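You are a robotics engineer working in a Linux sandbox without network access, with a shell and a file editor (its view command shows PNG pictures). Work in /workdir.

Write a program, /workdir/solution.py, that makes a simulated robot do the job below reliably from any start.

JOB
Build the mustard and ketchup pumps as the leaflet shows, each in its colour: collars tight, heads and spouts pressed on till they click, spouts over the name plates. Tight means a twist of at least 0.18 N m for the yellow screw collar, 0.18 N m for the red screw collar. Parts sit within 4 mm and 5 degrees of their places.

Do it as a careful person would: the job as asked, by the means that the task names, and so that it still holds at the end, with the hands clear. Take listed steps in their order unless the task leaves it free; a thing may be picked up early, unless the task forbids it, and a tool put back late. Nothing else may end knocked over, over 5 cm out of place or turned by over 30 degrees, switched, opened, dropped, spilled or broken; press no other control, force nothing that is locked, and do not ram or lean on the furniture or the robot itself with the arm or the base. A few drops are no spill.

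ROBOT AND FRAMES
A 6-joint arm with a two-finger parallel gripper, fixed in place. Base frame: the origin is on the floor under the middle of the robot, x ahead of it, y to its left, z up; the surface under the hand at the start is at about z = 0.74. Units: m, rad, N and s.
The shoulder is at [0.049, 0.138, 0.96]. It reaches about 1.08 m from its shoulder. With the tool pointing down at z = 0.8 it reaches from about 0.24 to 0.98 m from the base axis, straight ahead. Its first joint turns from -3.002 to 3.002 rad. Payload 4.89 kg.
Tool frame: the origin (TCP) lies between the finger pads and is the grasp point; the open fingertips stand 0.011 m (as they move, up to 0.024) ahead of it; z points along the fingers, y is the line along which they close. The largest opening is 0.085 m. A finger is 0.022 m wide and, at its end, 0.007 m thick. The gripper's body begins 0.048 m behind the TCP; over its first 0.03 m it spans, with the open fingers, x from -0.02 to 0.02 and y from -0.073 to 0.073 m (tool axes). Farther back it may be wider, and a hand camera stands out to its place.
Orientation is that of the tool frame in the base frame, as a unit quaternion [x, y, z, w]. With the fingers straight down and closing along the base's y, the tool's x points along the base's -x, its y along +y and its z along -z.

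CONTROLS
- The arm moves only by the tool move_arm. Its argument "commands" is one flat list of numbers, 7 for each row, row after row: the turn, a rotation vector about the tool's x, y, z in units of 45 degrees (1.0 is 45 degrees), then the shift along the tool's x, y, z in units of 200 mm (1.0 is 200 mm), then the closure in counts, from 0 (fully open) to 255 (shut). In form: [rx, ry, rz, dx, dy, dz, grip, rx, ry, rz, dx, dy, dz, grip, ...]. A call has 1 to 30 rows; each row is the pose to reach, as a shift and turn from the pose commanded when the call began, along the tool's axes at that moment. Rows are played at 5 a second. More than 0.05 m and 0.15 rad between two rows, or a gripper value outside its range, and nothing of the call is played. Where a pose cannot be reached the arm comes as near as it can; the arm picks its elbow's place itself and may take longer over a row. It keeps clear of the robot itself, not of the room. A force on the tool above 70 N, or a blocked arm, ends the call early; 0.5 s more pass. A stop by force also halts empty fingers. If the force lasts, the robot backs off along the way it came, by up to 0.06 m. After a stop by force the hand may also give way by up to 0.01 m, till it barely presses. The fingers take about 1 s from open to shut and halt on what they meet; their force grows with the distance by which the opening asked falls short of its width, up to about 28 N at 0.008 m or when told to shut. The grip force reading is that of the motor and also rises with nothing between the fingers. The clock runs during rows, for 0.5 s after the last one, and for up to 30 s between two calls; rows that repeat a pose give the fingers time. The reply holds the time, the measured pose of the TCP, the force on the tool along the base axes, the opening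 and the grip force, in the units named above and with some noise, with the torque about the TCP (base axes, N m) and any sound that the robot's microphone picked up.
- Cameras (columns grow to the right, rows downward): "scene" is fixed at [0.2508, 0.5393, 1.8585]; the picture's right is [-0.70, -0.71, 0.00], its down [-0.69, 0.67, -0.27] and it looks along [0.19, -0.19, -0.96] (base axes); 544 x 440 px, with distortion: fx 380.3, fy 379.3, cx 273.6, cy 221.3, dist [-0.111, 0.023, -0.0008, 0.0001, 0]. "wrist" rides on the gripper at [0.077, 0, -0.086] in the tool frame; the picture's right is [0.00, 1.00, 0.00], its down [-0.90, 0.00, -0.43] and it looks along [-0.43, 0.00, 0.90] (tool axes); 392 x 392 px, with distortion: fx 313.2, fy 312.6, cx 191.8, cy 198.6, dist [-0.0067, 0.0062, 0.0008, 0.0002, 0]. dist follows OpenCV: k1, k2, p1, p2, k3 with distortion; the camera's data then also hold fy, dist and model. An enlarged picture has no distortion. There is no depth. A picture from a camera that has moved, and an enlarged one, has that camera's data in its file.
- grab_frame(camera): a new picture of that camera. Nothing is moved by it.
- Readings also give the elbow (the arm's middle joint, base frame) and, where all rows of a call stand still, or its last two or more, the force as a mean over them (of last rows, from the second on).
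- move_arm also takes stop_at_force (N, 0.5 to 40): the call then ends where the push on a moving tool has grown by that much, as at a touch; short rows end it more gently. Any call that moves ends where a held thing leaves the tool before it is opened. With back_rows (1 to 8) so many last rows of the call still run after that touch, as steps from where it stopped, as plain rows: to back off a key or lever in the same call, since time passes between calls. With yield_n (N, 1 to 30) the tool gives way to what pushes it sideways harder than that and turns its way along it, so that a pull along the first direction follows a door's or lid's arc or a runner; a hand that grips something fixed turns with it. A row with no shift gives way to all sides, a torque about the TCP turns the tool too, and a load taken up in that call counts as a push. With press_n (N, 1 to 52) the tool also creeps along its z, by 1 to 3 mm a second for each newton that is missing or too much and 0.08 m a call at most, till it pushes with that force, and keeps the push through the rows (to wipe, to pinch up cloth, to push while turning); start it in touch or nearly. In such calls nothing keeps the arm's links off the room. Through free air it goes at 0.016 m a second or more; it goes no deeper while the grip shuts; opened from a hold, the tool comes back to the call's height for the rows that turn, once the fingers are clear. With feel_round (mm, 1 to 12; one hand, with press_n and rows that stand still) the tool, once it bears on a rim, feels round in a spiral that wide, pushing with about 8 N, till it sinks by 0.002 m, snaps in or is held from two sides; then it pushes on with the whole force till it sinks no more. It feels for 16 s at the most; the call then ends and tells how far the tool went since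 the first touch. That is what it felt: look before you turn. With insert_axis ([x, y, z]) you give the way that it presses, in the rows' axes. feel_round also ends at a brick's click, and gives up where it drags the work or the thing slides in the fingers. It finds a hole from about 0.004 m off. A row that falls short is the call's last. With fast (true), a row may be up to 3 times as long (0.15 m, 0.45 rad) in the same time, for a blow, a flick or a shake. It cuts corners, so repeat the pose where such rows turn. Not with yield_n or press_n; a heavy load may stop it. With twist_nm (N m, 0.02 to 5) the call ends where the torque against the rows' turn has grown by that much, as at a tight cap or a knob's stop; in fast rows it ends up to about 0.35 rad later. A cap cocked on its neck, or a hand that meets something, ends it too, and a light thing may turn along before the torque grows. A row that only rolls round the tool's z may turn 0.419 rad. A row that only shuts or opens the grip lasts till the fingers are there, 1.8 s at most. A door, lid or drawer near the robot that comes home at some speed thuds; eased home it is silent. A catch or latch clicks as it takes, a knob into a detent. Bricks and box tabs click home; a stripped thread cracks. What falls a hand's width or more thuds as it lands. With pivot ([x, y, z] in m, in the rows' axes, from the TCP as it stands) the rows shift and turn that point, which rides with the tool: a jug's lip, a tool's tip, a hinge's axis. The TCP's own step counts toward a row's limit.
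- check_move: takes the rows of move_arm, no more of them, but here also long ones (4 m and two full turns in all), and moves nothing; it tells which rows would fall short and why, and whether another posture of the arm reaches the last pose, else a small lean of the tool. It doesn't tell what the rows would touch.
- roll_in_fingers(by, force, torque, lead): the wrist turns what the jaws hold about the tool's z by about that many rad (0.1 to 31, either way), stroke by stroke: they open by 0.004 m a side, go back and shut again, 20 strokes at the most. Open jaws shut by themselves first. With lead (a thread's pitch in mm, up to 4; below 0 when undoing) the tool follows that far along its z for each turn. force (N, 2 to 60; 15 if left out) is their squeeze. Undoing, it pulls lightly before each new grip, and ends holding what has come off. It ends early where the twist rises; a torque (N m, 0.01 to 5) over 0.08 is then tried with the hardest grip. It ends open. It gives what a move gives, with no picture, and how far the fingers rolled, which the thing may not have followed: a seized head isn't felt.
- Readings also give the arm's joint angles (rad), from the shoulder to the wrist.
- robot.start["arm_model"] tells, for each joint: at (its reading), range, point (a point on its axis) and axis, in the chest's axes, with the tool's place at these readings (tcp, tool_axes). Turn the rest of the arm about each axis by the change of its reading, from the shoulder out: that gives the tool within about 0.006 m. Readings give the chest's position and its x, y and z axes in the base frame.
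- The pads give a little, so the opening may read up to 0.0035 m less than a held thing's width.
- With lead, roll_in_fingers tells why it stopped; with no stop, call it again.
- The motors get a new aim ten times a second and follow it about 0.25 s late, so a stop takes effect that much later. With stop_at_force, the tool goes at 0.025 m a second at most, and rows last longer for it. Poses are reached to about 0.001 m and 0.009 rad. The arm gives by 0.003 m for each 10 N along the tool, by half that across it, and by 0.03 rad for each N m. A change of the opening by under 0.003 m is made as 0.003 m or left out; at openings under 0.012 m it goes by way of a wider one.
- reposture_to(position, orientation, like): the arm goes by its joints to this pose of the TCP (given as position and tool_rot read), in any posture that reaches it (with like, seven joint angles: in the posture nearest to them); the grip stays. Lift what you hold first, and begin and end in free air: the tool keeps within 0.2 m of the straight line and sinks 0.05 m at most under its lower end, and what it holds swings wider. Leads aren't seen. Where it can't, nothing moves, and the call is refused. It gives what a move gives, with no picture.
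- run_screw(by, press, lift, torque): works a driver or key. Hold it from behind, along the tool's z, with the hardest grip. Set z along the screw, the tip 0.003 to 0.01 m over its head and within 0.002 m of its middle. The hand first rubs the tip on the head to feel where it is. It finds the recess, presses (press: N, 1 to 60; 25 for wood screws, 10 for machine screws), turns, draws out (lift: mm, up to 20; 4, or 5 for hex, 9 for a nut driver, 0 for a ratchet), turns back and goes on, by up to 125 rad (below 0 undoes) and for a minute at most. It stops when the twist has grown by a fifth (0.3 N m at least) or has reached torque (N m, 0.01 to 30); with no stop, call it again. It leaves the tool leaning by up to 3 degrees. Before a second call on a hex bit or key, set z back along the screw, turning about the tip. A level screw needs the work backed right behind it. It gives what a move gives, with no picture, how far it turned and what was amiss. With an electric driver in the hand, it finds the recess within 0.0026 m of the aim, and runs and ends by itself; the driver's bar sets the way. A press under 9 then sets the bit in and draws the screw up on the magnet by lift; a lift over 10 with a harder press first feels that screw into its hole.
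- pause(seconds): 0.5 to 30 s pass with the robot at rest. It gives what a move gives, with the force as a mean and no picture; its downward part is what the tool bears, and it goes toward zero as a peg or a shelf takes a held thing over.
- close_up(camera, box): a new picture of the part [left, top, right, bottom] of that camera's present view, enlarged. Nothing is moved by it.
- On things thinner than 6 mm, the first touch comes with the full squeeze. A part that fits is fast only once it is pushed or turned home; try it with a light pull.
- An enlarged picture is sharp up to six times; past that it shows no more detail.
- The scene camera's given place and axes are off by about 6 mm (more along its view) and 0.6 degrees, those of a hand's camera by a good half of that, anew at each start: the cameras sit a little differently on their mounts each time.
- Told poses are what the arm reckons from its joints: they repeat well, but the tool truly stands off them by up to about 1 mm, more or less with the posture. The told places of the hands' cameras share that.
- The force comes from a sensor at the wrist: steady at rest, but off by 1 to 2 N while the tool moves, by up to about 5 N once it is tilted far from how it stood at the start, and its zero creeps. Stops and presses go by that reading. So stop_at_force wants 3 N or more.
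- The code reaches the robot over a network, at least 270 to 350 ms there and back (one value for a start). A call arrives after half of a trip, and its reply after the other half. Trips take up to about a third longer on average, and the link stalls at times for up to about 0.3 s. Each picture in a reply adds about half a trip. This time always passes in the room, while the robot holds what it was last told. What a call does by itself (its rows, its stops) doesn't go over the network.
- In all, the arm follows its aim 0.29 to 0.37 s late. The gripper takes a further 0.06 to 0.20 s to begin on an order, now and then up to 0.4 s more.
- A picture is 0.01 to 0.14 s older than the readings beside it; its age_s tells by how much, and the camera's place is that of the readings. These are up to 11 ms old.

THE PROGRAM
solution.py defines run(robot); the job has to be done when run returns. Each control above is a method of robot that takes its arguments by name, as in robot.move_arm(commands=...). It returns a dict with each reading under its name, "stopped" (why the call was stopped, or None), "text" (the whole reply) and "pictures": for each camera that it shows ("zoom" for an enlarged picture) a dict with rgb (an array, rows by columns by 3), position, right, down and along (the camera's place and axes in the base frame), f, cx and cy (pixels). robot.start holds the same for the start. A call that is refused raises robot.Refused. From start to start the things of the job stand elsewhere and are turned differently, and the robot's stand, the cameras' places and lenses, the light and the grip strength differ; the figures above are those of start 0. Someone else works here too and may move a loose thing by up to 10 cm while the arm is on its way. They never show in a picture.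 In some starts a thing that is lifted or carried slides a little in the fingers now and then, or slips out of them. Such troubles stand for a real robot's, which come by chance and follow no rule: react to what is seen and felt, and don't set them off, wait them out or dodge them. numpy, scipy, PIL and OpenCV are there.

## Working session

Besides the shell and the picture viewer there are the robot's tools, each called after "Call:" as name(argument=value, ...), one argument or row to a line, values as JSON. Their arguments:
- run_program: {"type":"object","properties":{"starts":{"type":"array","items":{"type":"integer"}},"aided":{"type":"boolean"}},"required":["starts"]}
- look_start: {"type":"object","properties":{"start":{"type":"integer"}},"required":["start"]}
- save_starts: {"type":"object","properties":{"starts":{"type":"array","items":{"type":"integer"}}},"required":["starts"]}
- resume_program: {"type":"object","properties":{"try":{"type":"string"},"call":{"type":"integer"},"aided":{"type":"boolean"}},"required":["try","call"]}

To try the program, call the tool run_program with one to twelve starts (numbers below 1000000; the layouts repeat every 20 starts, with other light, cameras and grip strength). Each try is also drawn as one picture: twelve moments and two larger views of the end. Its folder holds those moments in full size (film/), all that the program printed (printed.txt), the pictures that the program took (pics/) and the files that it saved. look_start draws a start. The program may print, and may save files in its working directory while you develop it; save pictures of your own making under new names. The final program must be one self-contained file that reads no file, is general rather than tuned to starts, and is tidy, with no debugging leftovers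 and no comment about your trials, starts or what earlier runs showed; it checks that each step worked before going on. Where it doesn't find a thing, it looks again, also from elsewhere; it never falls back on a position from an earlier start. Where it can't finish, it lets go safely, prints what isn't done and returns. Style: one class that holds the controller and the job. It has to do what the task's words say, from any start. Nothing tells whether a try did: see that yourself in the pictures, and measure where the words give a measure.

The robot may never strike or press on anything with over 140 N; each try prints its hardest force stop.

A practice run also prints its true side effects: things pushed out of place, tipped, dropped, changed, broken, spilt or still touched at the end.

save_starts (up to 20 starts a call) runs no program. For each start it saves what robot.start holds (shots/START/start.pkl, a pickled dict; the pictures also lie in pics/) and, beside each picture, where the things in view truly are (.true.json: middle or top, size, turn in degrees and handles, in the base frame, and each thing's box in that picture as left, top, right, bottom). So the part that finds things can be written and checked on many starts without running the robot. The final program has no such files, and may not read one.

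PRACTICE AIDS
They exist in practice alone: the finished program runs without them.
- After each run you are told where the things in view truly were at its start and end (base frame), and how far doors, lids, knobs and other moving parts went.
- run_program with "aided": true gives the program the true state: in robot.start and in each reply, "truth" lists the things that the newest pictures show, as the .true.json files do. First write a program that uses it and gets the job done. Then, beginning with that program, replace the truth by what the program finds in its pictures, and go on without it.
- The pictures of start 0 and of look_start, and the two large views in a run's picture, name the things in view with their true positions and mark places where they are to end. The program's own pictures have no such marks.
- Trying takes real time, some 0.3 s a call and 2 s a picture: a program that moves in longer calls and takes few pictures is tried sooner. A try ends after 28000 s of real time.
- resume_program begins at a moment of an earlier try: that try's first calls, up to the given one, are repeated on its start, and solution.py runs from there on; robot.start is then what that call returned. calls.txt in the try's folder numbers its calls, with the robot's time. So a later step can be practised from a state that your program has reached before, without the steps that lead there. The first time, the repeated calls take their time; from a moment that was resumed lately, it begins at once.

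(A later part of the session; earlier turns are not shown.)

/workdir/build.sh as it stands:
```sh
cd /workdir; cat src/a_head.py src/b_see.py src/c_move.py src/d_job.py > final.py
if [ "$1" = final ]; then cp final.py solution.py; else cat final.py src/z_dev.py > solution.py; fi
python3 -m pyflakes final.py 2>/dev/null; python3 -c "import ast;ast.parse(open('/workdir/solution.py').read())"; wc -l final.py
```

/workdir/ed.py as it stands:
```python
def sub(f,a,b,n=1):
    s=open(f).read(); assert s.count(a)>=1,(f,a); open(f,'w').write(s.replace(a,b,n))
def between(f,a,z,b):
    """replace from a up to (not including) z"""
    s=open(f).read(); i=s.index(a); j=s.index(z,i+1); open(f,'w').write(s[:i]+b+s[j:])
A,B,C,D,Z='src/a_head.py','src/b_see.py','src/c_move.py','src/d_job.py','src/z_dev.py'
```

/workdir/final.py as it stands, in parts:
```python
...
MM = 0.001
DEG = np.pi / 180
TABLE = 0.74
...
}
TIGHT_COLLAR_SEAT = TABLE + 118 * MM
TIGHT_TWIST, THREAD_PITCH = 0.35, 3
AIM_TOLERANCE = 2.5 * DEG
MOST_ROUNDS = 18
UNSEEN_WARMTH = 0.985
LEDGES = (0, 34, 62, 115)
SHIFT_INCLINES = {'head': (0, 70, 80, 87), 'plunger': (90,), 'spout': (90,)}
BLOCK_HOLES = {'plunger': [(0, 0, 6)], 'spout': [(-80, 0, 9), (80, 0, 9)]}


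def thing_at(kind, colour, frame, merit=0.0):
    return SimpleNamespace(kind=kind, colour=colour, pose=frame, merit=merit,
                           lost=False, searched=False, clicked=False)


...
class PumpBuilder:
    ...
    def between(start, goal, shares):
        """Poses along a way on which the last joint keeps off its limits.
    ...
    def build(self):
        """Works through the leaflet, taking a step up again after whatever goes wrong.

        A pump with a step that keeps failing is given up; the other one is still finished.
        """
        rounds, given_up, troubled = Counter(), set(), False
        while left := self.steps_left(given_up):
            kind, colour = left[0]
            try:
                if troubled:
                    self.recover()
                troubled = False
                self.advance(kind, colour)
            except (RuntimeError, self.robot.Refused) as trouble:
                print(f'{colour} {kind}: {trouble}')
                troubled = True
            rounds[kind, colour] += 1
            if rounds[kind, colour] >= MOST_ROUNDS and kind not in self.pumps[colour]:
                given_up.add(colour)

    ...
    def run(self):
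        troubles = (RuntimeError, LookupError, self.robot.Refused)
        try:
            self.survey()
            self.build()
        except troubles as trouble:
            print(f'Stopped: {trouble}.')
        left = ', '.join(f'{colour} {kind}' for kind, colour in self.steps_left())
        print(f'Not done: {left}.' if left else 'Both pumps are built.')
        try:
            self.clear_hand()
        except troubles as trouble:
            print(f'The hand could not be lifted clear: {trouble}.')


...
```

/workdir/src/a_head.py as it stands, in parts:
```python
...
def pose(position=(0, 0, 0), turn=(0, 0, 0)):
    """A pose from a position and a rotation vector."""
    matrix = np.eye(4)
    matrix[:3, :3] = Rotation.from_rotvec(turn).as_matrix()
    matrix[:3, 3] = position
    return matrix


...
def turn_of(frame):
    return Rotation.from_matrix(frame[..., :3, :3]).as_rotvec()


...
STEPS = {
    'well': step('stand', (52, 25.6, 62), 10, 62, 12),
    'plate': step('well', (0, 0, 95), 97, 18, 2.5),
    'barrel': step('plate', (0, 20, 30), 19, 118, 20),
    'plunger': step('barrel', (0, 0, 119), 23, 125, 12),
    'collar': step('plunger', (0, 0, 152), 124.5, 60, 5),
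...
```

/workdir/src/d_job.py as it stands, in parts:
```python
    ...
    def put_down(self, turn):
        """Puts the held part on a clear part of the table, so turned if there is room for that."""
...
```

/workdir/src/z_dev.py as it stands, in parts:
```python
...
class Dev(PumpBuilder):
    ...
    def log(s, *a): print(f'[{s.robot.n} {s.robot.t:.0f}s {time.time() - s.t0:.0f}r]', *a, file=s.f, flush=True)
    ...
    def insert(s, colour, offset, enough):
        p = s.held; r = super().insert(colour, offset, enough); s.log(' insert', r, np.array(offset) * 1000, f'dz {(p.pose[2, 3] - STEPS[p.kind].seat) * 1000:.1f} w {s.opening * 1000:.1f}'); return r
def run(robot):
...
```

```bash
cd /workdir && for d in runs/03[0-3]_start* runs/02[89]_start*; do grep -B0 -A12 -E "TROUBLE.*not where" $d/log.txt | grep -m3 -E "NOTE search_at" | sed "s|^|$(basename $d) |" | cut -c1-130; done
```

```text
030_start52 [167 370s 873r] NOTE search_at plate [ 0.6  -0.13  0.75] True 0.39/0.00 at [651, -107, 754] inc 0 
030_start56 [94 240s 631r] NOTE search_at well [0.57 0.44 0.79] True 0.52/0.00 at [603, 407, 788] inc 0 
032_start62 [139 330s 1058r] NOTE search_at well [0.4  0.22 0.79] True 0.43/0.00 at [332, 199, 788] inc 0 
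032_start62 [546 1270s 2714r] NOTE search_at spout [0.69 0.26 0.87] True 138.73/0.74 at [686, 262, 868] inc 3 
032_start63 [315 732s 1622r] NOTE search_at collar [ 0.54 -0.12  0.75] True 0.46/0.00 at [567, -59, 752] inc 0 
032_start65 [121 293s 1036r] NOTE search_at well [0.68 0.22 0.79] True 0.38/0.00 at [740, 208, 788] inc 0 
032_start65 [231 529s 1371r] NOTE search_at well [0.43 0.34 0.8 ] True 0.40/0.00 at [433, 341, 797] inc 1 
032_start67 [640 1303s 2659r] NOTE search_at spout [0.89 0.44 0.79] True 135.43/0.71 at [897, 446, 780] inc 90 
032_start67 [816 1649s 3341r] NOTE search_at spout [0.81 0.11 0.86] True 135.43/0.71 at [812, 102, 868] inc 3 
032_start68 [284 613s 1542r] NOTE search_at well [0.85 0.19 0.8 ] True 0.40/0.00 at [850, 196, 798] inc 1 
033_start74 [166 386s 1419r] NOTE search_at plate [ 0.49 -0.08  0.75] True 0.45/0.00 at [577, -21, 754] inc 0 
033_start75 [367 918s 2157r] NOTE search_at head [ 0.52 -0.12  0.75] True 0.51/0.00 at [476, -60, 753] inc 0 
033_start76 [145 352s 1367r] NOTE search_at plate [0.56 0.25 0.75] True 0.38/0.00 at [623, 216, 754] inc 0 
033_start77 [283 628s 1557r] NOTE search_at collar [0.45 0.54 0.75] True 0.38/0.00 at [442, 615, 752] inc 0 
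033_start79 [141 333s 1286r] NOTE search_at plate [0.54 0.37 0.75] True 0.45/0.00 at [468, 404, 754] inc 0 
028_start43 [94 246s 460r] NOTE search_at well [0.55 0.39 0.79] True 0.53/0.00 at [629, 400, 788] inc 0 
028_start44 [505 1098s 1637r] NOTE search_at spout [0.73 0.48 0.81] True 142.97/0.74 at [741, 511, 746] inc 90 
028_start45 [184 466s 770r] NOTE search_at well [0.74 0.24 0.77] True 0.41/0.00 at [745, 223, 768] inc 90 
028_start49 [502 1061s 1589r] NOTE search_at spout [0.83 0.46 0.81] True 126.22/0.69 at [723, 393, 746] inc 90 
028_start49 [680 1388s 2053r] NOTE search_at spout [ 0.8  -0.26  0.81] True 149.36/0.77 at [734, -324, 746] inc 90 
029_start5 [166 385s 718r] NOTE search_at well [0.3  0.46 0.77] True 0.32/0.00 at [287, 445, 768] inc 90 truth_err [-2.31 -0.    0
029_start5 [198 474s 849r] NOTE search_at well [0.29 0.45 0.77] True 0.32/0.00 at [273, 432, 768] inc 90 truth_err [-0.99  0.04  0
029_start9 [300 630s 1116r] NOTE search_at plate [0.82 0.56 0.75] True 0.40/0.00 at [819, 615, 754] inc 0 truth_err [ 0.81  0.42 -
```

```bash
cd /workdir && cp src/z_dev.py z_dev_plain.py && python3 - <<'E'
from ed import *
sub(Z,"""        p = s.held; r = super().insert(""","""        if not hasattr(s, 'tests'):
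            rng = np.random.default_rng(int(s.lens.image.sum()) % 100000); s.tests = {k: rng.random() < .35 for k in rng.choice(list(STEPS), 2, replace=False)}; s.log('NOTE tests', s.tests)
        if s.held.kind in s.tests:
            if s.tests.pop(s.held.kind): s.put_down(pose(turn=turn_of(s.held.pose)))
            raise RuntimeError('practice of putting back')
        p = s.held; r = super().insert(""")
E
sh build.sh; timeout 500 python3 plantest.py 7 2>&1 | tail -3 | cut -c1-250
```

```text
1637 final.py
7 12 226 1039 67s  well:0° well:0° plat:0° plat:0°*(3.5) barr:5° barr:0° plun:10° plun:5° coll:0° coll:0° head:0° head:15° spou:15°y-75z57 spou:5°y105z57 spou:5°y105z57 spou:5°y105z57 left []
```

Call:
run_program(
  starts=[82,83,84,85,86,87,88,89],
  aided=false,
)

```text
start 82: the program ran to its end; ended at 1286 s after 548 calls; force stops 0; side effects: none; picture: runs/034_start82/film.png
truly, at the start (base frame, m): pump stand middle [0.657, 0.209, 0.771], turned 91.0 degrees; sauce well middle [0.397, 0.224, 0.787], turned -168.0 degrees; yellow pump plate middle [0.443, 0.617, 0.755], turned -100.0 degrees; pump barrel middle [0.6, 0.663, 0.799], turned 77.0 degrees; yellow plunger middle [0.665, 0.445, 0.822], turned -85.0 degrees; sauce well middle [0.309, 0.044, 0.787], turned 105.0 degrees; red pump plate middle [0.548, -0.023, 0.755], turned -46.0 degrees; pump barrel middle [0.598, -0.142, 0.799], turned 74.0 degrees; red plunger middle [0.705, -0.06, 0.822], turned -67.0 degrees; yellow screw collar middle [0.83, 0.491, 0.752], turned 126.0 degrees; yellow pump head middle [0.494, 0.431, 0.753], turned -94.0 degrees; yellow spout middle [0.634, 0.523, 0.788], turned -85.0 degrees; red screw collar middle [0.576, -0.22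, 0.752], turned -178.0 degrees; red pump head middle [0.499, 0.147, 0.753], turned 26.0 degrees; red spout middle [0.713, -0.144, 0.788], turned -67.0 degrees; drying block middle [0.705, -0.06, 0.757], turned -67.0 degrees
truly, at the end (base frame, m): pump stand middle [0.657, 0.209, 0.771], turned 91.0 degrees; sauce well middle [0.632, 0.158, 0.797], turned 91.0 degrees; yellow pump plate middle [0.632, 0.158, 0.852], turned 91.0 degrees; sauce well middle [0.631, 0.262, 0.797], turned 91.0 degrees; red pump plate middle [0.631, 0.262, 0.852], turned 91.0 degrees; yellow screw collar middle [0.613, 0.158, 0.87], turned -161.0 degrees; yellow pump head middle [0.613, 0.158, 0.916], turned -123.0 degrees; yellow spout middle [0.688, 0.159, 0.869], turned 90.0 degrees; red screw collar middle [0.612, 0.262, 0.87], turned -135.0 degrees; red pump head middle [0.612, 0.261, 0.916], turned 41.0 degrees; red spout middle [0.687, 0.263, 0.869], turned 91.0 degrees; pump leaflet middle [0.899, 0.122, 0.873], turned -91.0 degrees; drying block middle [0.665, 0.445, 0.757], turned -85.0 degrees; drying block middle [0.705, -0.06, 0.757], turned -67.0 degrees
red well: the well is not where it was expected
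yellow plunger: practice of putting back
yellow collar: the collar was lost: it slipped out of the fingers
yellow head: practice of putting back
Both pumps are built.

start 83: the program ran to its end; ended at 1072 s after 479 calls; force stops 0; side effects: none; picture: runs/034_start83/film.png
truly, at the start (base frame, m): pump stand middle [0.699, 0.201, 0.771], turned -151.0 degrees; sauce well middle [0.551, 0.388, 0.787], turned -110.0 degrees; yellow pump plate middle [0.62, 0.485, 0.755], turned -101.0 degrees; pump barrel middle [0.825, 0.574, 0.799], turned -155.0 degrees; yellow plunger middle [0.736, 0.491, 0.822], turned -85.0 degrees; sauce well middle [0.493, 0.045, 0.787], turned 34.0 degrees; red pump plate middle [0.688, -0.051, 0.755], turned 0.0 degrees; pump barrel middle [0.55, -0.236, 0.799], turned 145.0 degrees; red plunger middle [0.779, -0.111, 0.822], turned -87.0 degrees; yellow screw collar middle [0.661, 0.662, 0.752], turned 150.0 degrees; yellow pump head middle [0.496, 0.165, 0.753], turned 162.0 degrees; yellow spout middle [0.705, 0.569, 0.788], turned -85.0 degrees; red screw collar middle [0.539, -0.116, 0.752], turned -2.0 degrees; red pump head middle [0.403, 0.019, 0.753], turned 9.0 degrees; red spout middle [0.759, -0.192, 0.788], turned -87.0 degrees; drying block middle [0.779, -0.111, 0.757], turned -87.0 degrees
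truly, at the end (base frame, m): pump stand middle [0.699, 0.201, 0.771], turned -151.0 degrees; sauce well middle [0.756, 0.204, 0.797], turned -151.0 degrees; yellow pump plate middle [0.756, 0.204, 0.852], turned -151.0 degrees; sauce well middle [0.665, 0.154, 0.797], turned 29.0 degrees; red pump plate middle [0.665, 0.154, 0.852], turned -150.0 degrees; yellow screw collar middle [0.765, 0.188, 0.87], turned 97.0 degrees; yellow pump head middle [0.765, 0.188, 0.916], turned 161.0 degrees; yellow spout middle [0.729, 0.253, 0.869], turned -151.0 degrees; red screw collar middle [0.675, 0.137, 0.87], turned 17.0 degrees; red pump head middle [0.675, 0.137, 0.916], turned 37.0 degrees; red spout middle [0.637, 0.202, 0.869], turned -150.0 degrees; pump leaflet middle [0.941, 0.179, 0.873], turned -90.0 degrees; drying block middle [0.736, 0.492, 0.757], turned -85.0 degrees
yellow well: practice of putting back
yellow plate: practice of putting back
Both pumps are built.

start 84: the program ran to its end; ended at 1080 s after 494 calls; force stops 0; side effects: none; picture: runs/034_start84/film.png
truly, at the start (base frame, m): pump stand middle [0.646, 0.129, 0.771], turned -90.0 degrees; sauce well middle [0.621, 0.357, 0.787], turned -125.0 degrees; yellow pump plate middle [0.459, 0.197, 0.755], turned 75.0 degrees; pump barrel middle [0.796, 0.573, 0.799], turned -110.0 degrees; yellow plunger middle [0.747, 0.4, 0.822], turned -93.0 degrees; sauce well middle [0.638, -0.179, 0.787], turned 9.0 degrees; red pump plate middle [0.454, 0.102, 0.755], turned 82.0 degrees; pump barrel middle [0.778, 0.065, 0.799], turned 144.0 degrees; red plunger middle [0.778, -0.11, 0.822], turned -86.0 degrees; yellow screw collar middle [0.696, 0.623, 0.752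], turned 122.0 degrees; yellow pump head middle [0.391, 0.341, 0.753], turned -95.0 degrees; yellow spout middle [0.726, 0.481, 0.788], turned -93.0 degrees; red screw collar middle [0.469, 0.0, 0.752], turned -38.0 degrees; red pump head middle [0.429, -0.072, 0.753], turned -80.0 degrees; red spout middle [0.759, -0.192, 0.788], turned -86.0 degrees
truly, at the end (base frame, m): pump stand middle [0.646, 0.129, 0.771], turned -90.0 degrees; sauce well middle [0.673, 0.18, 0.797], turned -90.0 degrees; yellow pump plate middle [0.672, 0.18, 0.852], turned -90.0 degrees; sauce well middle [0.672, 0.077, 0.797], turned 91.0 degrees; red pump plate middle [0.671, 0.076, 0.852], turned -89.0 degrees; yellow screw collar middle [0.691, 0.18, 0.87], turned 77.0 degrees; yellow pump head middle [0.691, 0.18, 0.916], turned -125.0 degrees; yellow spout middle [0.616, 0.18, 0.869], turned -89.0 degrees; red screw collar middle [0.69, 0.077, 0.87], turned -30.0 degrees; red pump head middle [0.69, 0.077, 0.916], turned -53.0 degrees; red spout middle [0.615, 0.075, 0.869], turned -88.0 degrees; drying block middle [0.778, -0.11, 0.757], turned -86.0 degrees; pump leaflet middle [0.934, 0.154, 0.873], turned -90.0 degrees
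yellow plate: practice of putting back
yellow plunger: practice of putting back
Both pumps are built.

start 85: the program ran to its end; ended at 1371 s after 574 calls; force stops 0; side effects: none; picture: runs/034_start85/film.png
truly, at the start (base frame, m): pump stand middle [0.473, 0.299, 0.771], turned -19.0 degrees; sauce well middle [0.607, 0.654, 0.787], turned 124.0 degrees; yellow pump plate middle [0.387, 0.573, 0.755], turned 36.0 degrees; pump barrel middle [0.625, 0.117, 0.799], turned 105.0 degrees; yellow plunger middle [0.734, 0.437, 0.822], turned -94.0 degrees; sauce well middle [0.676, 0.217, 0.787], turned 10.0 degrees; red pump plate middle [0.375, -0.066, 0.755], turned 70.0 degrees; pump barrel middle [0.493, 0.066, 0.799], turned 11.0 degrees; red plunger middle [0.733, -0.047, 0.822], turned -93.0 degrees; yellow screw collar middle [0.606, 0.532, 0.752], turned -27.0 degrees; yellow pump head middle [0.483, 0.519, 0.753], turned -29.0 degrees; yellow spout middle [0.715, 0.518, 0.788], turned -94.0 degrees; red screw collar middle [0.449, -0.248, 0.752], turned 49.0 degrees; red pump head middle [0.528, -0.058, 0.753], turned -58.0 degrees; red spout middle [0.704, -0.125, 0.788], turned -93.0 degrees; drying block middle [0.733, -0.047, 0.757], turned -93.0 degrees
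truly, at the end (base frame, m): pump stand middle [0.473, 0.299, 0.771], turned -19.0 degrees; sauce well middle [0.432, 0.34, 0.797], turned 161.0 degrees; yellow pump plate middle [0.431, 0.34, 0.852], turned -19.0 degrees; sauce well middle [0.531, 0.306, 0.797], turned -19.0 degrees; red pump plate middle [0.53, 0.306, 0.852], turned -19.0 degrees; yellow screw collar middle [0.438, 0.358, 0.87], turned -46.0 degrees; yellow pump head middle [0.437, 0.359, 0.916], turned -53.0 degrees; yellow spout middle [0.414, 0.287, 0.869], turned -17.0 degrees; red screw collar middle [0.537, 0.324, 0.87], turned 103.0 degrees; red pump head middle [0.536, 0.324, 0.916], turned -21.0 degrees; red spout middle [0.512, 0.253, 0.869], turned -20.0 degrees; drying block middle [0.734, 0.437, 0.757], turned -94.0 degrees; pump leaflet middle [0.896, 0.214, 0.873], turned -92.0 degrees
yellow well: the well is not where it was expected
yellow collar: practice of putting back
yellow spout: practice of putting back
yellow spout: the spout is not where it was expected
Both pumps are built.

start 86: the program ran to its end; ended at 1392 s after 599 calls; force stops 0; side effects: none; picture: runs/034_start86/film.png
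truly, at the start (base frame, m): pump stand middle [0.611, 0.298, 0.771], turned 2.0 degrees; sauce well middle [0.453, 0.714, 0.787], turned -95.0 degrees; yellow pump plate middle [0.614, 0.763, 0.755], turned 103.0 degrees; pump barrel middle [0.634, 0.432, 0.799], turned -110.0 degrees; yellow plunger middle [0.748, 0.533, 0.822], turned -101.0 degrees; sauce well middle [0.614, 0.094, 0.787], turned 15.0 degrees; red pump plate middle [0.608, -0.043, 0.755], turned 28.0 degrees; pump barrel middle [0.411, -0.031, 0.799], turned -178.0 degrees; red plunger middle [0.754, -0.006, 0.822], turned -71.0 degrees; yellow screw collar middle [0.633, 0.564, 0.752], turned -55.0 degrees; yellow pump head middle [0.55, 0.587, 0.753], turned -9.0 degrees; yellow spout middle [0.74, 0.616, 0.788], turned -101.0 degrees; red screw collar middle [0.444, 0.2, 0.752], turned 43.0 degrees; red pump head middle [0.48, -0.137, 0.753], turned 62.0 degrees; red spout middle [0.756, -0.09, 0.788], turned -71.0 degrees; drying block middle [0.754, -0.006, 0.757], turned -71.0 degrees
truly, at the end (base frame, m): pump stand middle [0.611, 0.298, 0.771], turned 2.0 degrees; sauce well middle [0.559, 0.321, 0.797], turned 2.0 degrees; yellow pump plate middle [0.559, 0.322, 0.852], turned 3.0 degrees; sauce well middle [0.663, 0.326, 0.797], turned 2.0 degrees; red pump plate middle [0.664, 0.327, 0.852], turned 2.0 degrees; yellow screw collar middle [0.558, 0.341, 0.87], turned -81.0 degrees; yellow pump head middle [0.559, 0.34, 0.916], turned -21.0 degrees; yellow spout middle [0.562, 0.266, 0.869], turned 2.0 degrees; red screw collar middle [0.663, 0.346, 0.87], turned 27.0 degrees; red pump head middle [0.663, 0.347, 0.916], turned -98.0 degrees; red spout middle [0.666, 0.271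, 0.869], turned 1.0 degrees; pump leaflet middle [0.941, 0.265, 0.873], turned -92.0 degrees; drying block middle [0.748, 0.532, 0.757], turned -101.0 degrees; drying block middle [0.754, -0.006, 0.757], turned -72.0 degrees
yellow plate: practice of putting back
red head: the head was lost: it slipped out of the fingers
yellow spout: practice of putting back
yellow spout: the spout is not where it was expected
Both pumps are built.

start 87: the program ran to its end; ended at 1158 s after 516 calls; force stops 0; side effects: none; picture: runs/034_start87/film.png
truly, at the start (base frame, m): pump stand middle [0.845, 0.061, 0.771], turned -84.0 degrees; sauce well middle [0.576, 0.09, 0.787], turned 75.0 degrees; yellow pump plate middle [0.77, 0.32, 0.755], turned -3.0 degrees; pump barrel middle [0.798, 0.485, 0.799], turned 19.0 degrees; yellow plunger middle [0.903, 0.353, 0.822], turned -97.0 degrees; sauce well middle [0.6, -0.057, 0.787], turned -108.0 degrees; red pump plate middle [0.727, -0.236, 0.755], turned 84.0 degrees; pump barrel middle [0.701, -0.152, 0.799], turned -29.0 degrees; red plunger middle [0.854, -0.229, 0.822], turned -97.0 degrees; yellow screw collar middle [0.68, 0.391, 0.752], turned 29.0 degrees; yellow pump head middle [0.729, 0.495, 0.753], turned -36.0 degrees; yellow spout middle [0.888, 0.436, 0.788], turned -97.0 degrees; red screw collar middle [0.772, -0.425, 0.752], turned 158.0 degrees; red pump head middle [0.999, -0.281, 0.753], turned -130.0 degrees; red spout middle [0.82, -0.305, 0.788], turned -97.0 degrees
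truly, at the end (base frame, m): pump stand middle [0.845, 0.061, 0.771], turned -84.0 degrees; sauce well middle [0.865, 0.115, 0.797], turned 96.0 degrees; yellow pump plate middle [0.864, 0.114, 0.852], turned -84.0 degrees; sauce well middle [0.877, 0.012, 0.797], turned -84.0 degrees; red pump plate middle [0.877, 0.013, 0.852], turned -84.0 degrees; yellow screw collar middle [0.883, 0.116, 0.87], turned -11.0 degrees; yellow pump head middle [0.883, 0.117, 0.916], turned -63.0 degrees; yellow spout middle [0.809, 0.11, 0.869], turned -86.0 degrees; red screw collar middle [0.896, 0.015, 0.87], turned 167.0 degrees; red pump head middle [0.897, 0.015, 0.916], turned -111.0 degrees; red spout middle [0.822, 0.007, 0.869], turned -85.0 degrees; pump leaflet middle [1.083, 0.078, 0.873], turned -88.0 degrees; drying block middle [0.854, -0.229, 0.757], turned -97.0 degrees
red well: the well is not where it was expected
yellow plate: practice of putting back
yellow collar: practice of putting back
Both pumps are built.

start 88: the program ran to its end; ended at 1161 s after 510 calls; force stops 0; side effects: none; picture: runs/034_start88/film.png
truly, at the start (base frame, m): pump stand middle [0.794, 0.187, 0.771], turned -143.0 degrees; sauce well middle [0.569, 0.343, 0.787], turned 170.0 degrees; yellow pump plate middle [0.856, 0.699, 0.755], turned 111.0 degrees; pump barrel middle [0.751, 0.463, 0.799], turned -140.0 degrees; yellow plunger middle [0.846, 0.475, 0.822], turned -86.0 degrees; sauce well middle [0.525, 0.005, 0.787], turned -17.0 degrees; red pump plate middle [0.647, -0.048, 0.755], turned -6.0 degrees; pump barrel middle [0.964, -0.052, 0.799], turned -167.0 degrees; red plunger middle [0.824, -0.083, 0.822], turned -83.0 degrees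; yellow screw collar middle [0.548, 0.456, 0.752], turned -5.0 degrees; yellow pump head middle [0.652, 0.411, 0.753], turned 106.0 degrees; yellow spout middle [0.816, 0.553, 0.788], turned -86.0 degrees; red screw collar middle [0.614, -0.197, 0.752], turned 72.0 degrees; red pump head middle [0.563, 0.099, 0.753], turned -175.0 degrees; red spout middle [0.809, -0.166, 0.788], turned -83.0 degrees
truly, at the end (base frame, m): pump stand middle [0.794, 0.187, 0.771], turned -143.0 degrees; sauce well middle [0.85, 0.198, 0.797], turned 37.0 degrees; yellow pump plate middle [0.85, 0.198, 0.852], turned -142.0 degrees; red pump plate middle [0.767, 0.135, 0.852], turned -143.0 degrees; yellow screw collar middle [0.862, 0.183, 0.87], turned -39.0 degrees; yellow pump head middle [0.861, 0.183, 0.916], turned 83.0 degrees; yellow spout middle [0.815, 0.242, 0.869], turned -140.0 degrees; red screw collar middle [0.778, 0.12, 0.87], turned 100.0 degrees; red pump head middle [0.778, 0.119, 0.916], turned -168.0 degrees; red spout middle [0.733, 0.18, 0.869], turned -143.0 degrees; pump leaflet middle [1.045, 0.21, 0.873], turned -91.0 degrees; drying block middle [0.824, -0.083, 0.757], turned -83.0 degrees; drying block middle [0.846, 0.474, 0.757], turned -86.0 degrees
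yellow collar: practice of putting back
yellow spout: practice of putting back
Both pumps are built.

start 89: the program ran to its end; ended at 1187 s after 521 calls; force stops 0; side effects: none; picture: runs/034_start89/film.png
truly, at the start (base frame, m): pump stand middle [0.763, 0.14, 0.771], turned -90.0 degrees; sauce well middle [0.572, 0.331, 0.787], turned 8.0 degrees; yellow pump plate middle [0.817, 0.563, 0.755], turned -80.0 degrees; pump barrel middle [0.897, 0.073, 0.799], turned 83.0 degrees; yellow plunger middle [0.851, 0.379, 0.822], turned -90.0 degrees; sauce well middle [0.574, 0.059, 0.787], turned 65.0 degrees; red pump plate middle [0.558, -0.113, 0.755], turned -17.0 degrees; pump barrel middle [0.935, -0.266, 0.799], turned 65.0 degrees; red plunger middle [0.811, -0.173, 0.822], turned -83.0 degrees; yellow screw collar middle [0.694, 0.354, 0.752], turned 175.0 degrees; yellow pump head middle [0.488, 0.544, 0.753], turned -180.0 degrees; yellow spout middle [0.826, 0.459, 0.788], turned -90.0 degrees; red screw collar middle [0.695, -0.032, 0.752], turned -139.0 degrees; red pump head middle [0.765, -0.002, 0.753], turned 6.0 degrees; red spout middle [0.797, -0.256, 0.788], turned -83.0 degrees
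truly, at the end (base frame, m): pump stand middle [0.762, 0.14, 0.771], turned -90.0 degrees; sauce well middle [0.787, 0.192, 0.797], turned -90.0 degrees; yellow pump plate middle [0.787, 0.192, 0.852], turned -90.0 degrees; red pump plate middle [0.787, 0.088, 0.852], turned -89.0 degrees; yellow screw collar middle [0.806, 0.192, 0.87], turned 129.0 degrees; yellow pump head middle [0.806, 0.192, 0.916], turned 150.0 degrees; yellow spout middle [0.732, 0.192, 0.869], turned -91.0 degrees; red screw collar middle [0.806, 0.088, 0.87], turned -150.0 degrees; red pump head middle [0.806, 0.088, 0.916], turned -40.0 degrees; red spout middle [0.731, 0.087, 0.869], turned -90.0 degrees; pump leaflet middle [1.033, 0.122, 0.873], turned -91.0 degrees; drying block middle [0.811, -0.173, 0.757], turned -83.0 degrees; drying block middle [0.851, 0.379, 0.757], turned -90.0 degrees
yellow plate: practice of putting back
yellow plunger: the plunger was lost: it slipped out of the fingers
yellow collar: practice of putting back
Both pumps are built.
```

```bash
cd /workdir; for s in 82 83 84 85 86 87 88 89; do echo == $s; grep -E "NOTE (spout|tests|search|shift|drag)" runs/034_start$s/log.txt | sed 's/np.float64//g; s/np.str_//g; s/yaw vs seat.stand.plate//' | cut -c1-120; done; grep -A14 "practice" runs/034_start86/log.txt | tail -16 | cut -c1-170
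```

```text
== 82
[79 188s 489r] NOTE tests {('plunger'): False, ('head'): False}
[118 283s 633r] NOTE search_at well [0.31 0.04 0.79] True 0.53/0.00 at [300, -7, 788] inc 0 
[329 742s 1192r] NOTE search_at collar [0.75 0.35 0.86] True 0.40/0.00 at [729, 415, 752] inc 0 
[487 1162s 1696r] NOTE spout clicked False  [(1.9), (2.0), (1.8)] 
[503 1197s 1735r] NOTE spout clicked True  [(-0.5), (-0.4), (-0.6)] 
[530 1251s 1790r] NOTE spout clicked False  [(-3.3), (-2.8), (-3.7)] 
[547 1282s 1829r] NOTE spout clicked True  [(-0.3), (0.2), (-0.8)] 
== 83
[79 182s 463r] NOTE tests {('plate'): False, ('well'): True}
[418 948s 1415r] NOTE spout clicked False  [(-0.0), (0.3), (-0.4)] 
[434 977s 1453r] NOTE spout clicked True  [(-0.6), (-0.3), (-1.0)] 
[462 1038s 1521r] NOTE spout clicked False  [(-1.1), (-0.5), (-1.8)] 
[478 1068s 1565r] NOTE spout clicked True  [(-0.3), (0.4), (-1.0)] 
== 84
[80 188s 501r] NOTE tests {('plate'): False, ('plunger'): True}
[435 965s 1518r] NOTE spout clicked False  [(-1.8), (-1.7), (-1.9)] 
[451 994s 1563r] NOTE spout clicked True  [(0.7), (0.8), (0.6)] 
[477 1049s 1627r] NOTE spout clicked False  [(-1.9), (-1.1), (-2.6)] 
[493 1077s 1668r] NOTE spout clicked True  [(1.6), (2.4), (0.9)] 
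== 85
[100 249s 610r] NOTE search_at well [0.61 0.65 0.79] True 0.33/0.00 at [531, 631, 788] inc 0 
[111 277s 641r] NOTE tests {('collar'): False, ('spout'): True}
[467 1122s 1756r] NOTE search_at spout [0.54 0.54 0.78] True 143.95/0.73 at [543, 549, 747] inc 90 
[509 1212s 1854r] NOTE spout clicked False  [(-44.3), (-44.2), (-44.5)] 
[533 1274s 1925r] NOTE spout clicked True  [(1.6), (1.7), (1.5)] 
[557 1332s 1984r] NOTE spout clicked False  [(0.7), (1.0), (0.4)] 
[573 1363s 2027r] NOTE spout clicked True  [(-0.4), (-0.1), (-0.6)] 
== 86
[78 184s 479r] NOTE tests {('spout'): True, ('plate'): False}
[400 925s 1393r] NOTE search_at head [0.62 0.07 0.9 ] True 0.64/0.00 at [674, 96, 753] inc 180 
[400 925s 1400r] NOTE shift head
[439 1036s 1529r] NOTE search_at head [0.54 0.02 0.76] True 0.64/0.00 at [540, 16, 756] inc 65 
[510 1195s 1754r] NOTE search_at spout [0.5  0.58 0.78] True 150.75/0.74 at [517, 601, 748] inc 90 
[544 1274s 1828r] NOTE spout clicked False  [(-55.7), (-55.8), (-55.7)] 
[561 1318s 1874r] NOTE spout clicked True  [(-0.3), (-0.3), (-0.3)] 
[582 1359s 1916r] NOTE spout clicked False  [(-1.3), (-1.2), (-1.5)] 
[598 1388s 1950r] NOTE spout clicked True  [(-1.0), (-0.8), (-1.1)] 
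== 87
[81 184s 493r] NOTE tests {('collar'): False, ('plate'): True}
[119 277s 658r] NOTE search_at well [ 0.6  -0.06  0.79] True 0.36/0.00 at [687, -27, 788] inc 0 
[459 1045s 1555r] NOTE spout clicked False  [(7.0), (7.4), (6.5)] 
[476 1086s 1598r] NOTE spout clicked True  [(-1.3), (-0.8), (-1.8)] 
[499 1128s 1642r] NOTE spout clicked False  [(3.1), (3.6), (2.7)] 
[515 1155s 1680r] NOTE spout clicked True  [(-0.1), (0.3), (-0.6)] 
== 88
[79 190s 497r] NOTE tests {('spout'): False, ('collar'): False}
[117 259s 594r] NOTE shift plate
[449 1034s 1533r] NOTE spout clicked False  [(-2.2), (-1.7), (-2.7)] 
[465 1065s 1577r] NOTE spout clicked True  [(1.5), (2.0), (1.0)] 
[493 1128s 1642r] NOTE spout clicked False  [(-1.8), (-1.9), (-1.6)] 
[509 1157s 1682r] NOTE spout clicked True  [(-0.7), (-0.9), (-0.6)] 
== 89
[78 186s 497r] NOTE tests {('plate'): False, ('collar'): True}
[260 553s 951r] NOTE search_at plunger [0.85 0.38 0.87] True 230.08/0.66 at [851, 380, 821] inc 0 
[462 1070s 1570r] NOTE spout clicked False  [(1.8), (1.9), (1.7)] 
[478 1097s 1602r] NOTE spout clicked True  [(-0.9), (-0.8), (-1.0)] 
[504 1154s 1668r] NOTE spout clicked False  [(0.5), (1.4), (-0.4)] 
[520 1184s 1707r] NOTE spout clicked True  [(-0.9), (-0.0), (-1.9)] 
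--
[481 1116s 1611r] TROUBLE RuntimeError: practice of putting back
[482 1118s 1612r] STEP spout yellow
[482 1118s 1622r]  hold cost 0.84 centre [ 0.  0. 41.] yaw 90 spare 20 tilt 6 roll -0.65 at [0.496, 0.559, 0.797]
[489 1131s 1630r]   fit spout v93 m=0.14 paint=0.08  d [-4.    5.4   0.06] [-0.64  0.17 -0.44]  
[489 1131s 1630r] TROUBLE RuntimeError: the spout is not where it was expected
[490 1133s 1632r] STEP spout yellow
[501 1151s 1719r]  weigh 31 spout v94 191.64/0.59 at [517, 600, 753] inc 89; 125.05/0.50 at [528, 579, 770] inc 88; 108.78/0.46 at [516, 600, 760] inc 70; 76.47/0.39 at [
[510 1195s 1747r]  weigh 6 spout v97 165.19/0.54 at [517, 600, 753] inc 90; 79.19/0.40 at [528, 578, 772] inc 89; 2.81/0.21 at [516, 595, 774] inc 58; -4.90/0.18 at [530,
[510 1195s 1748r]   fit spout v97 m=0.47 paint=0.58  d [0.35 0.35 0.  ] [ 0.  -0.  -0.3]  
[510 1195s 1748r]   fit spout v97 m=0.56 paint=0.60  d [ 0.42  0.29 -0.39] [0.21 0.1  2.54]  
[510 1195s 1749r]   fit spout v97 m=0.58 paint=0.58  d [ 0.43  0.24 -0.27] [ 0.05  0.32 13.99]  
[510 1195s 1750r]   fit spout v97 m=0.55 paint=0.60  d [ 0.38  0.29 -0.4 ] [  0.16   0.12 -11.79]  
[510 1195s 1751r]   fit spout v97 m=0.47 paint=0.51  d [ 0.41  0.23 -0.25] [ 0.04  0.25 11.31]  
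[510 1195s 1751r]   fit spout v97 m=0.50 paint=0.53  d [ 0.41  0.25 -0.31] [0.02 0.21 0.73]  
[510 1195s 1752r]   fit spout v97 m=0.47 paint=0.37  d [ 0.39  0.22 -0.26] [-0.    0.2   1.17]  
```

```bash
cd /workdir && cp z_dev_plain.py src/z_dev.py && python3 - <<'E'
from ed import *
between(A,"TIGHT_COLLAR_SEAT =","\n\ndef thing_at(",'''TIGHT_COLLAR_SEAT = TABLE + 118 * MM
TIGHT_TWIST = 0.35          # N m, well over what counts as tight
THREAD_PITCH = 3            # mm
AIM_TOLERANCE = 2.5 * DEG   # of a spout over its name plate
MOST_ROUNDS = 18            # attempts at one step
UNSEEN_WARMTH = 0.985       # red over green, between that of a well's closed and open sides
LEDGES = (0, 34, 62, 115)   # heights at which a fallen part may rest

# Where parts stand in a drying block, and how far from upright some are best set down (degrees).
BLOCK_HOLES = {'plunger': [(0, 0, 6)], 'spout': [(-80, 0, 9), (80, 0, 9)]}
SHIFT_INCLINES = {'head': (0, 70, 80, 87), 'plunger': (90,), 'spout': (90,)}
''')
sub(D,"            except (RuntimeError, self.robot.Refused) as trouble:","            except (RuntimeError, ValueError, self.robot.Refused) as trouble:")
sub(D,"troubles = (RuntimeError, LookupError, self.robot.Refused)","troubles = (RuntimeError, ValueError, LookupError, self.robot.Refused)")
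E
sh build.sh final; awk 'length>100' final.py; python3 unused.py; grep -n "#" solution.py | cut -c1-130; rm -rf src_bak8; cp -r src src_bak8
timeout 500 python3 plantest.py 11 2>&1 | tail -1 | cut -c1-250
```

```text
1640 final.py
unused def __init__
stored never loaded []
fields never loaded []
32:# ---------------------------------------------------------------------------------- geometry
150:# ---------------------------------------------------------------------------------- the things
217:# Turns that bring a part's y onto the line along which the fingers close.
223:# Ways to take a part, the best first: the point between the pads, the width there, how far the
224:# fingertips pass that point, and the lines along which they may close.
266:TIGHT_TWIST = 0.35          # N m, well over what counts as tight
267:THREAD_PITCH = 3            # mm
268:AIM_TOLERANCE = 2.5 * DEG   # of a spout over its name plate
269:MOST_ROUNDS = 18            # attempts at one step
270:UNSEEN_WARMTH = 0.985       # red over green, between that of a well's closed and open sides
271:LEDGES = (0, 34, 62, 115)   # heights at which a fallen part may rest
273:# Where parts stand in a drying block, and how far from upright some are best set down (degrees).
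416:    # ------------------------------------------------------------------------------ pictures
792:    # ------------------------------------------------------------------------------ moving
964:    # ------------------------------------------------------------------------------ finding
1162:    # ------------------------------------------------------------------------------ planning
1314:    # ------------------------------------------------------------------------------ the job
11 12 238 1052 80s  well:0° well:0° plat:0° plat:0° barr:0° barr:0° plun:0° plun:0° coll:30° coll:0° head:0° head:0° spou:5°y-105z57 spou:5°y75z57 spou:5°y105z57 spou:5°y105z57 left []
```

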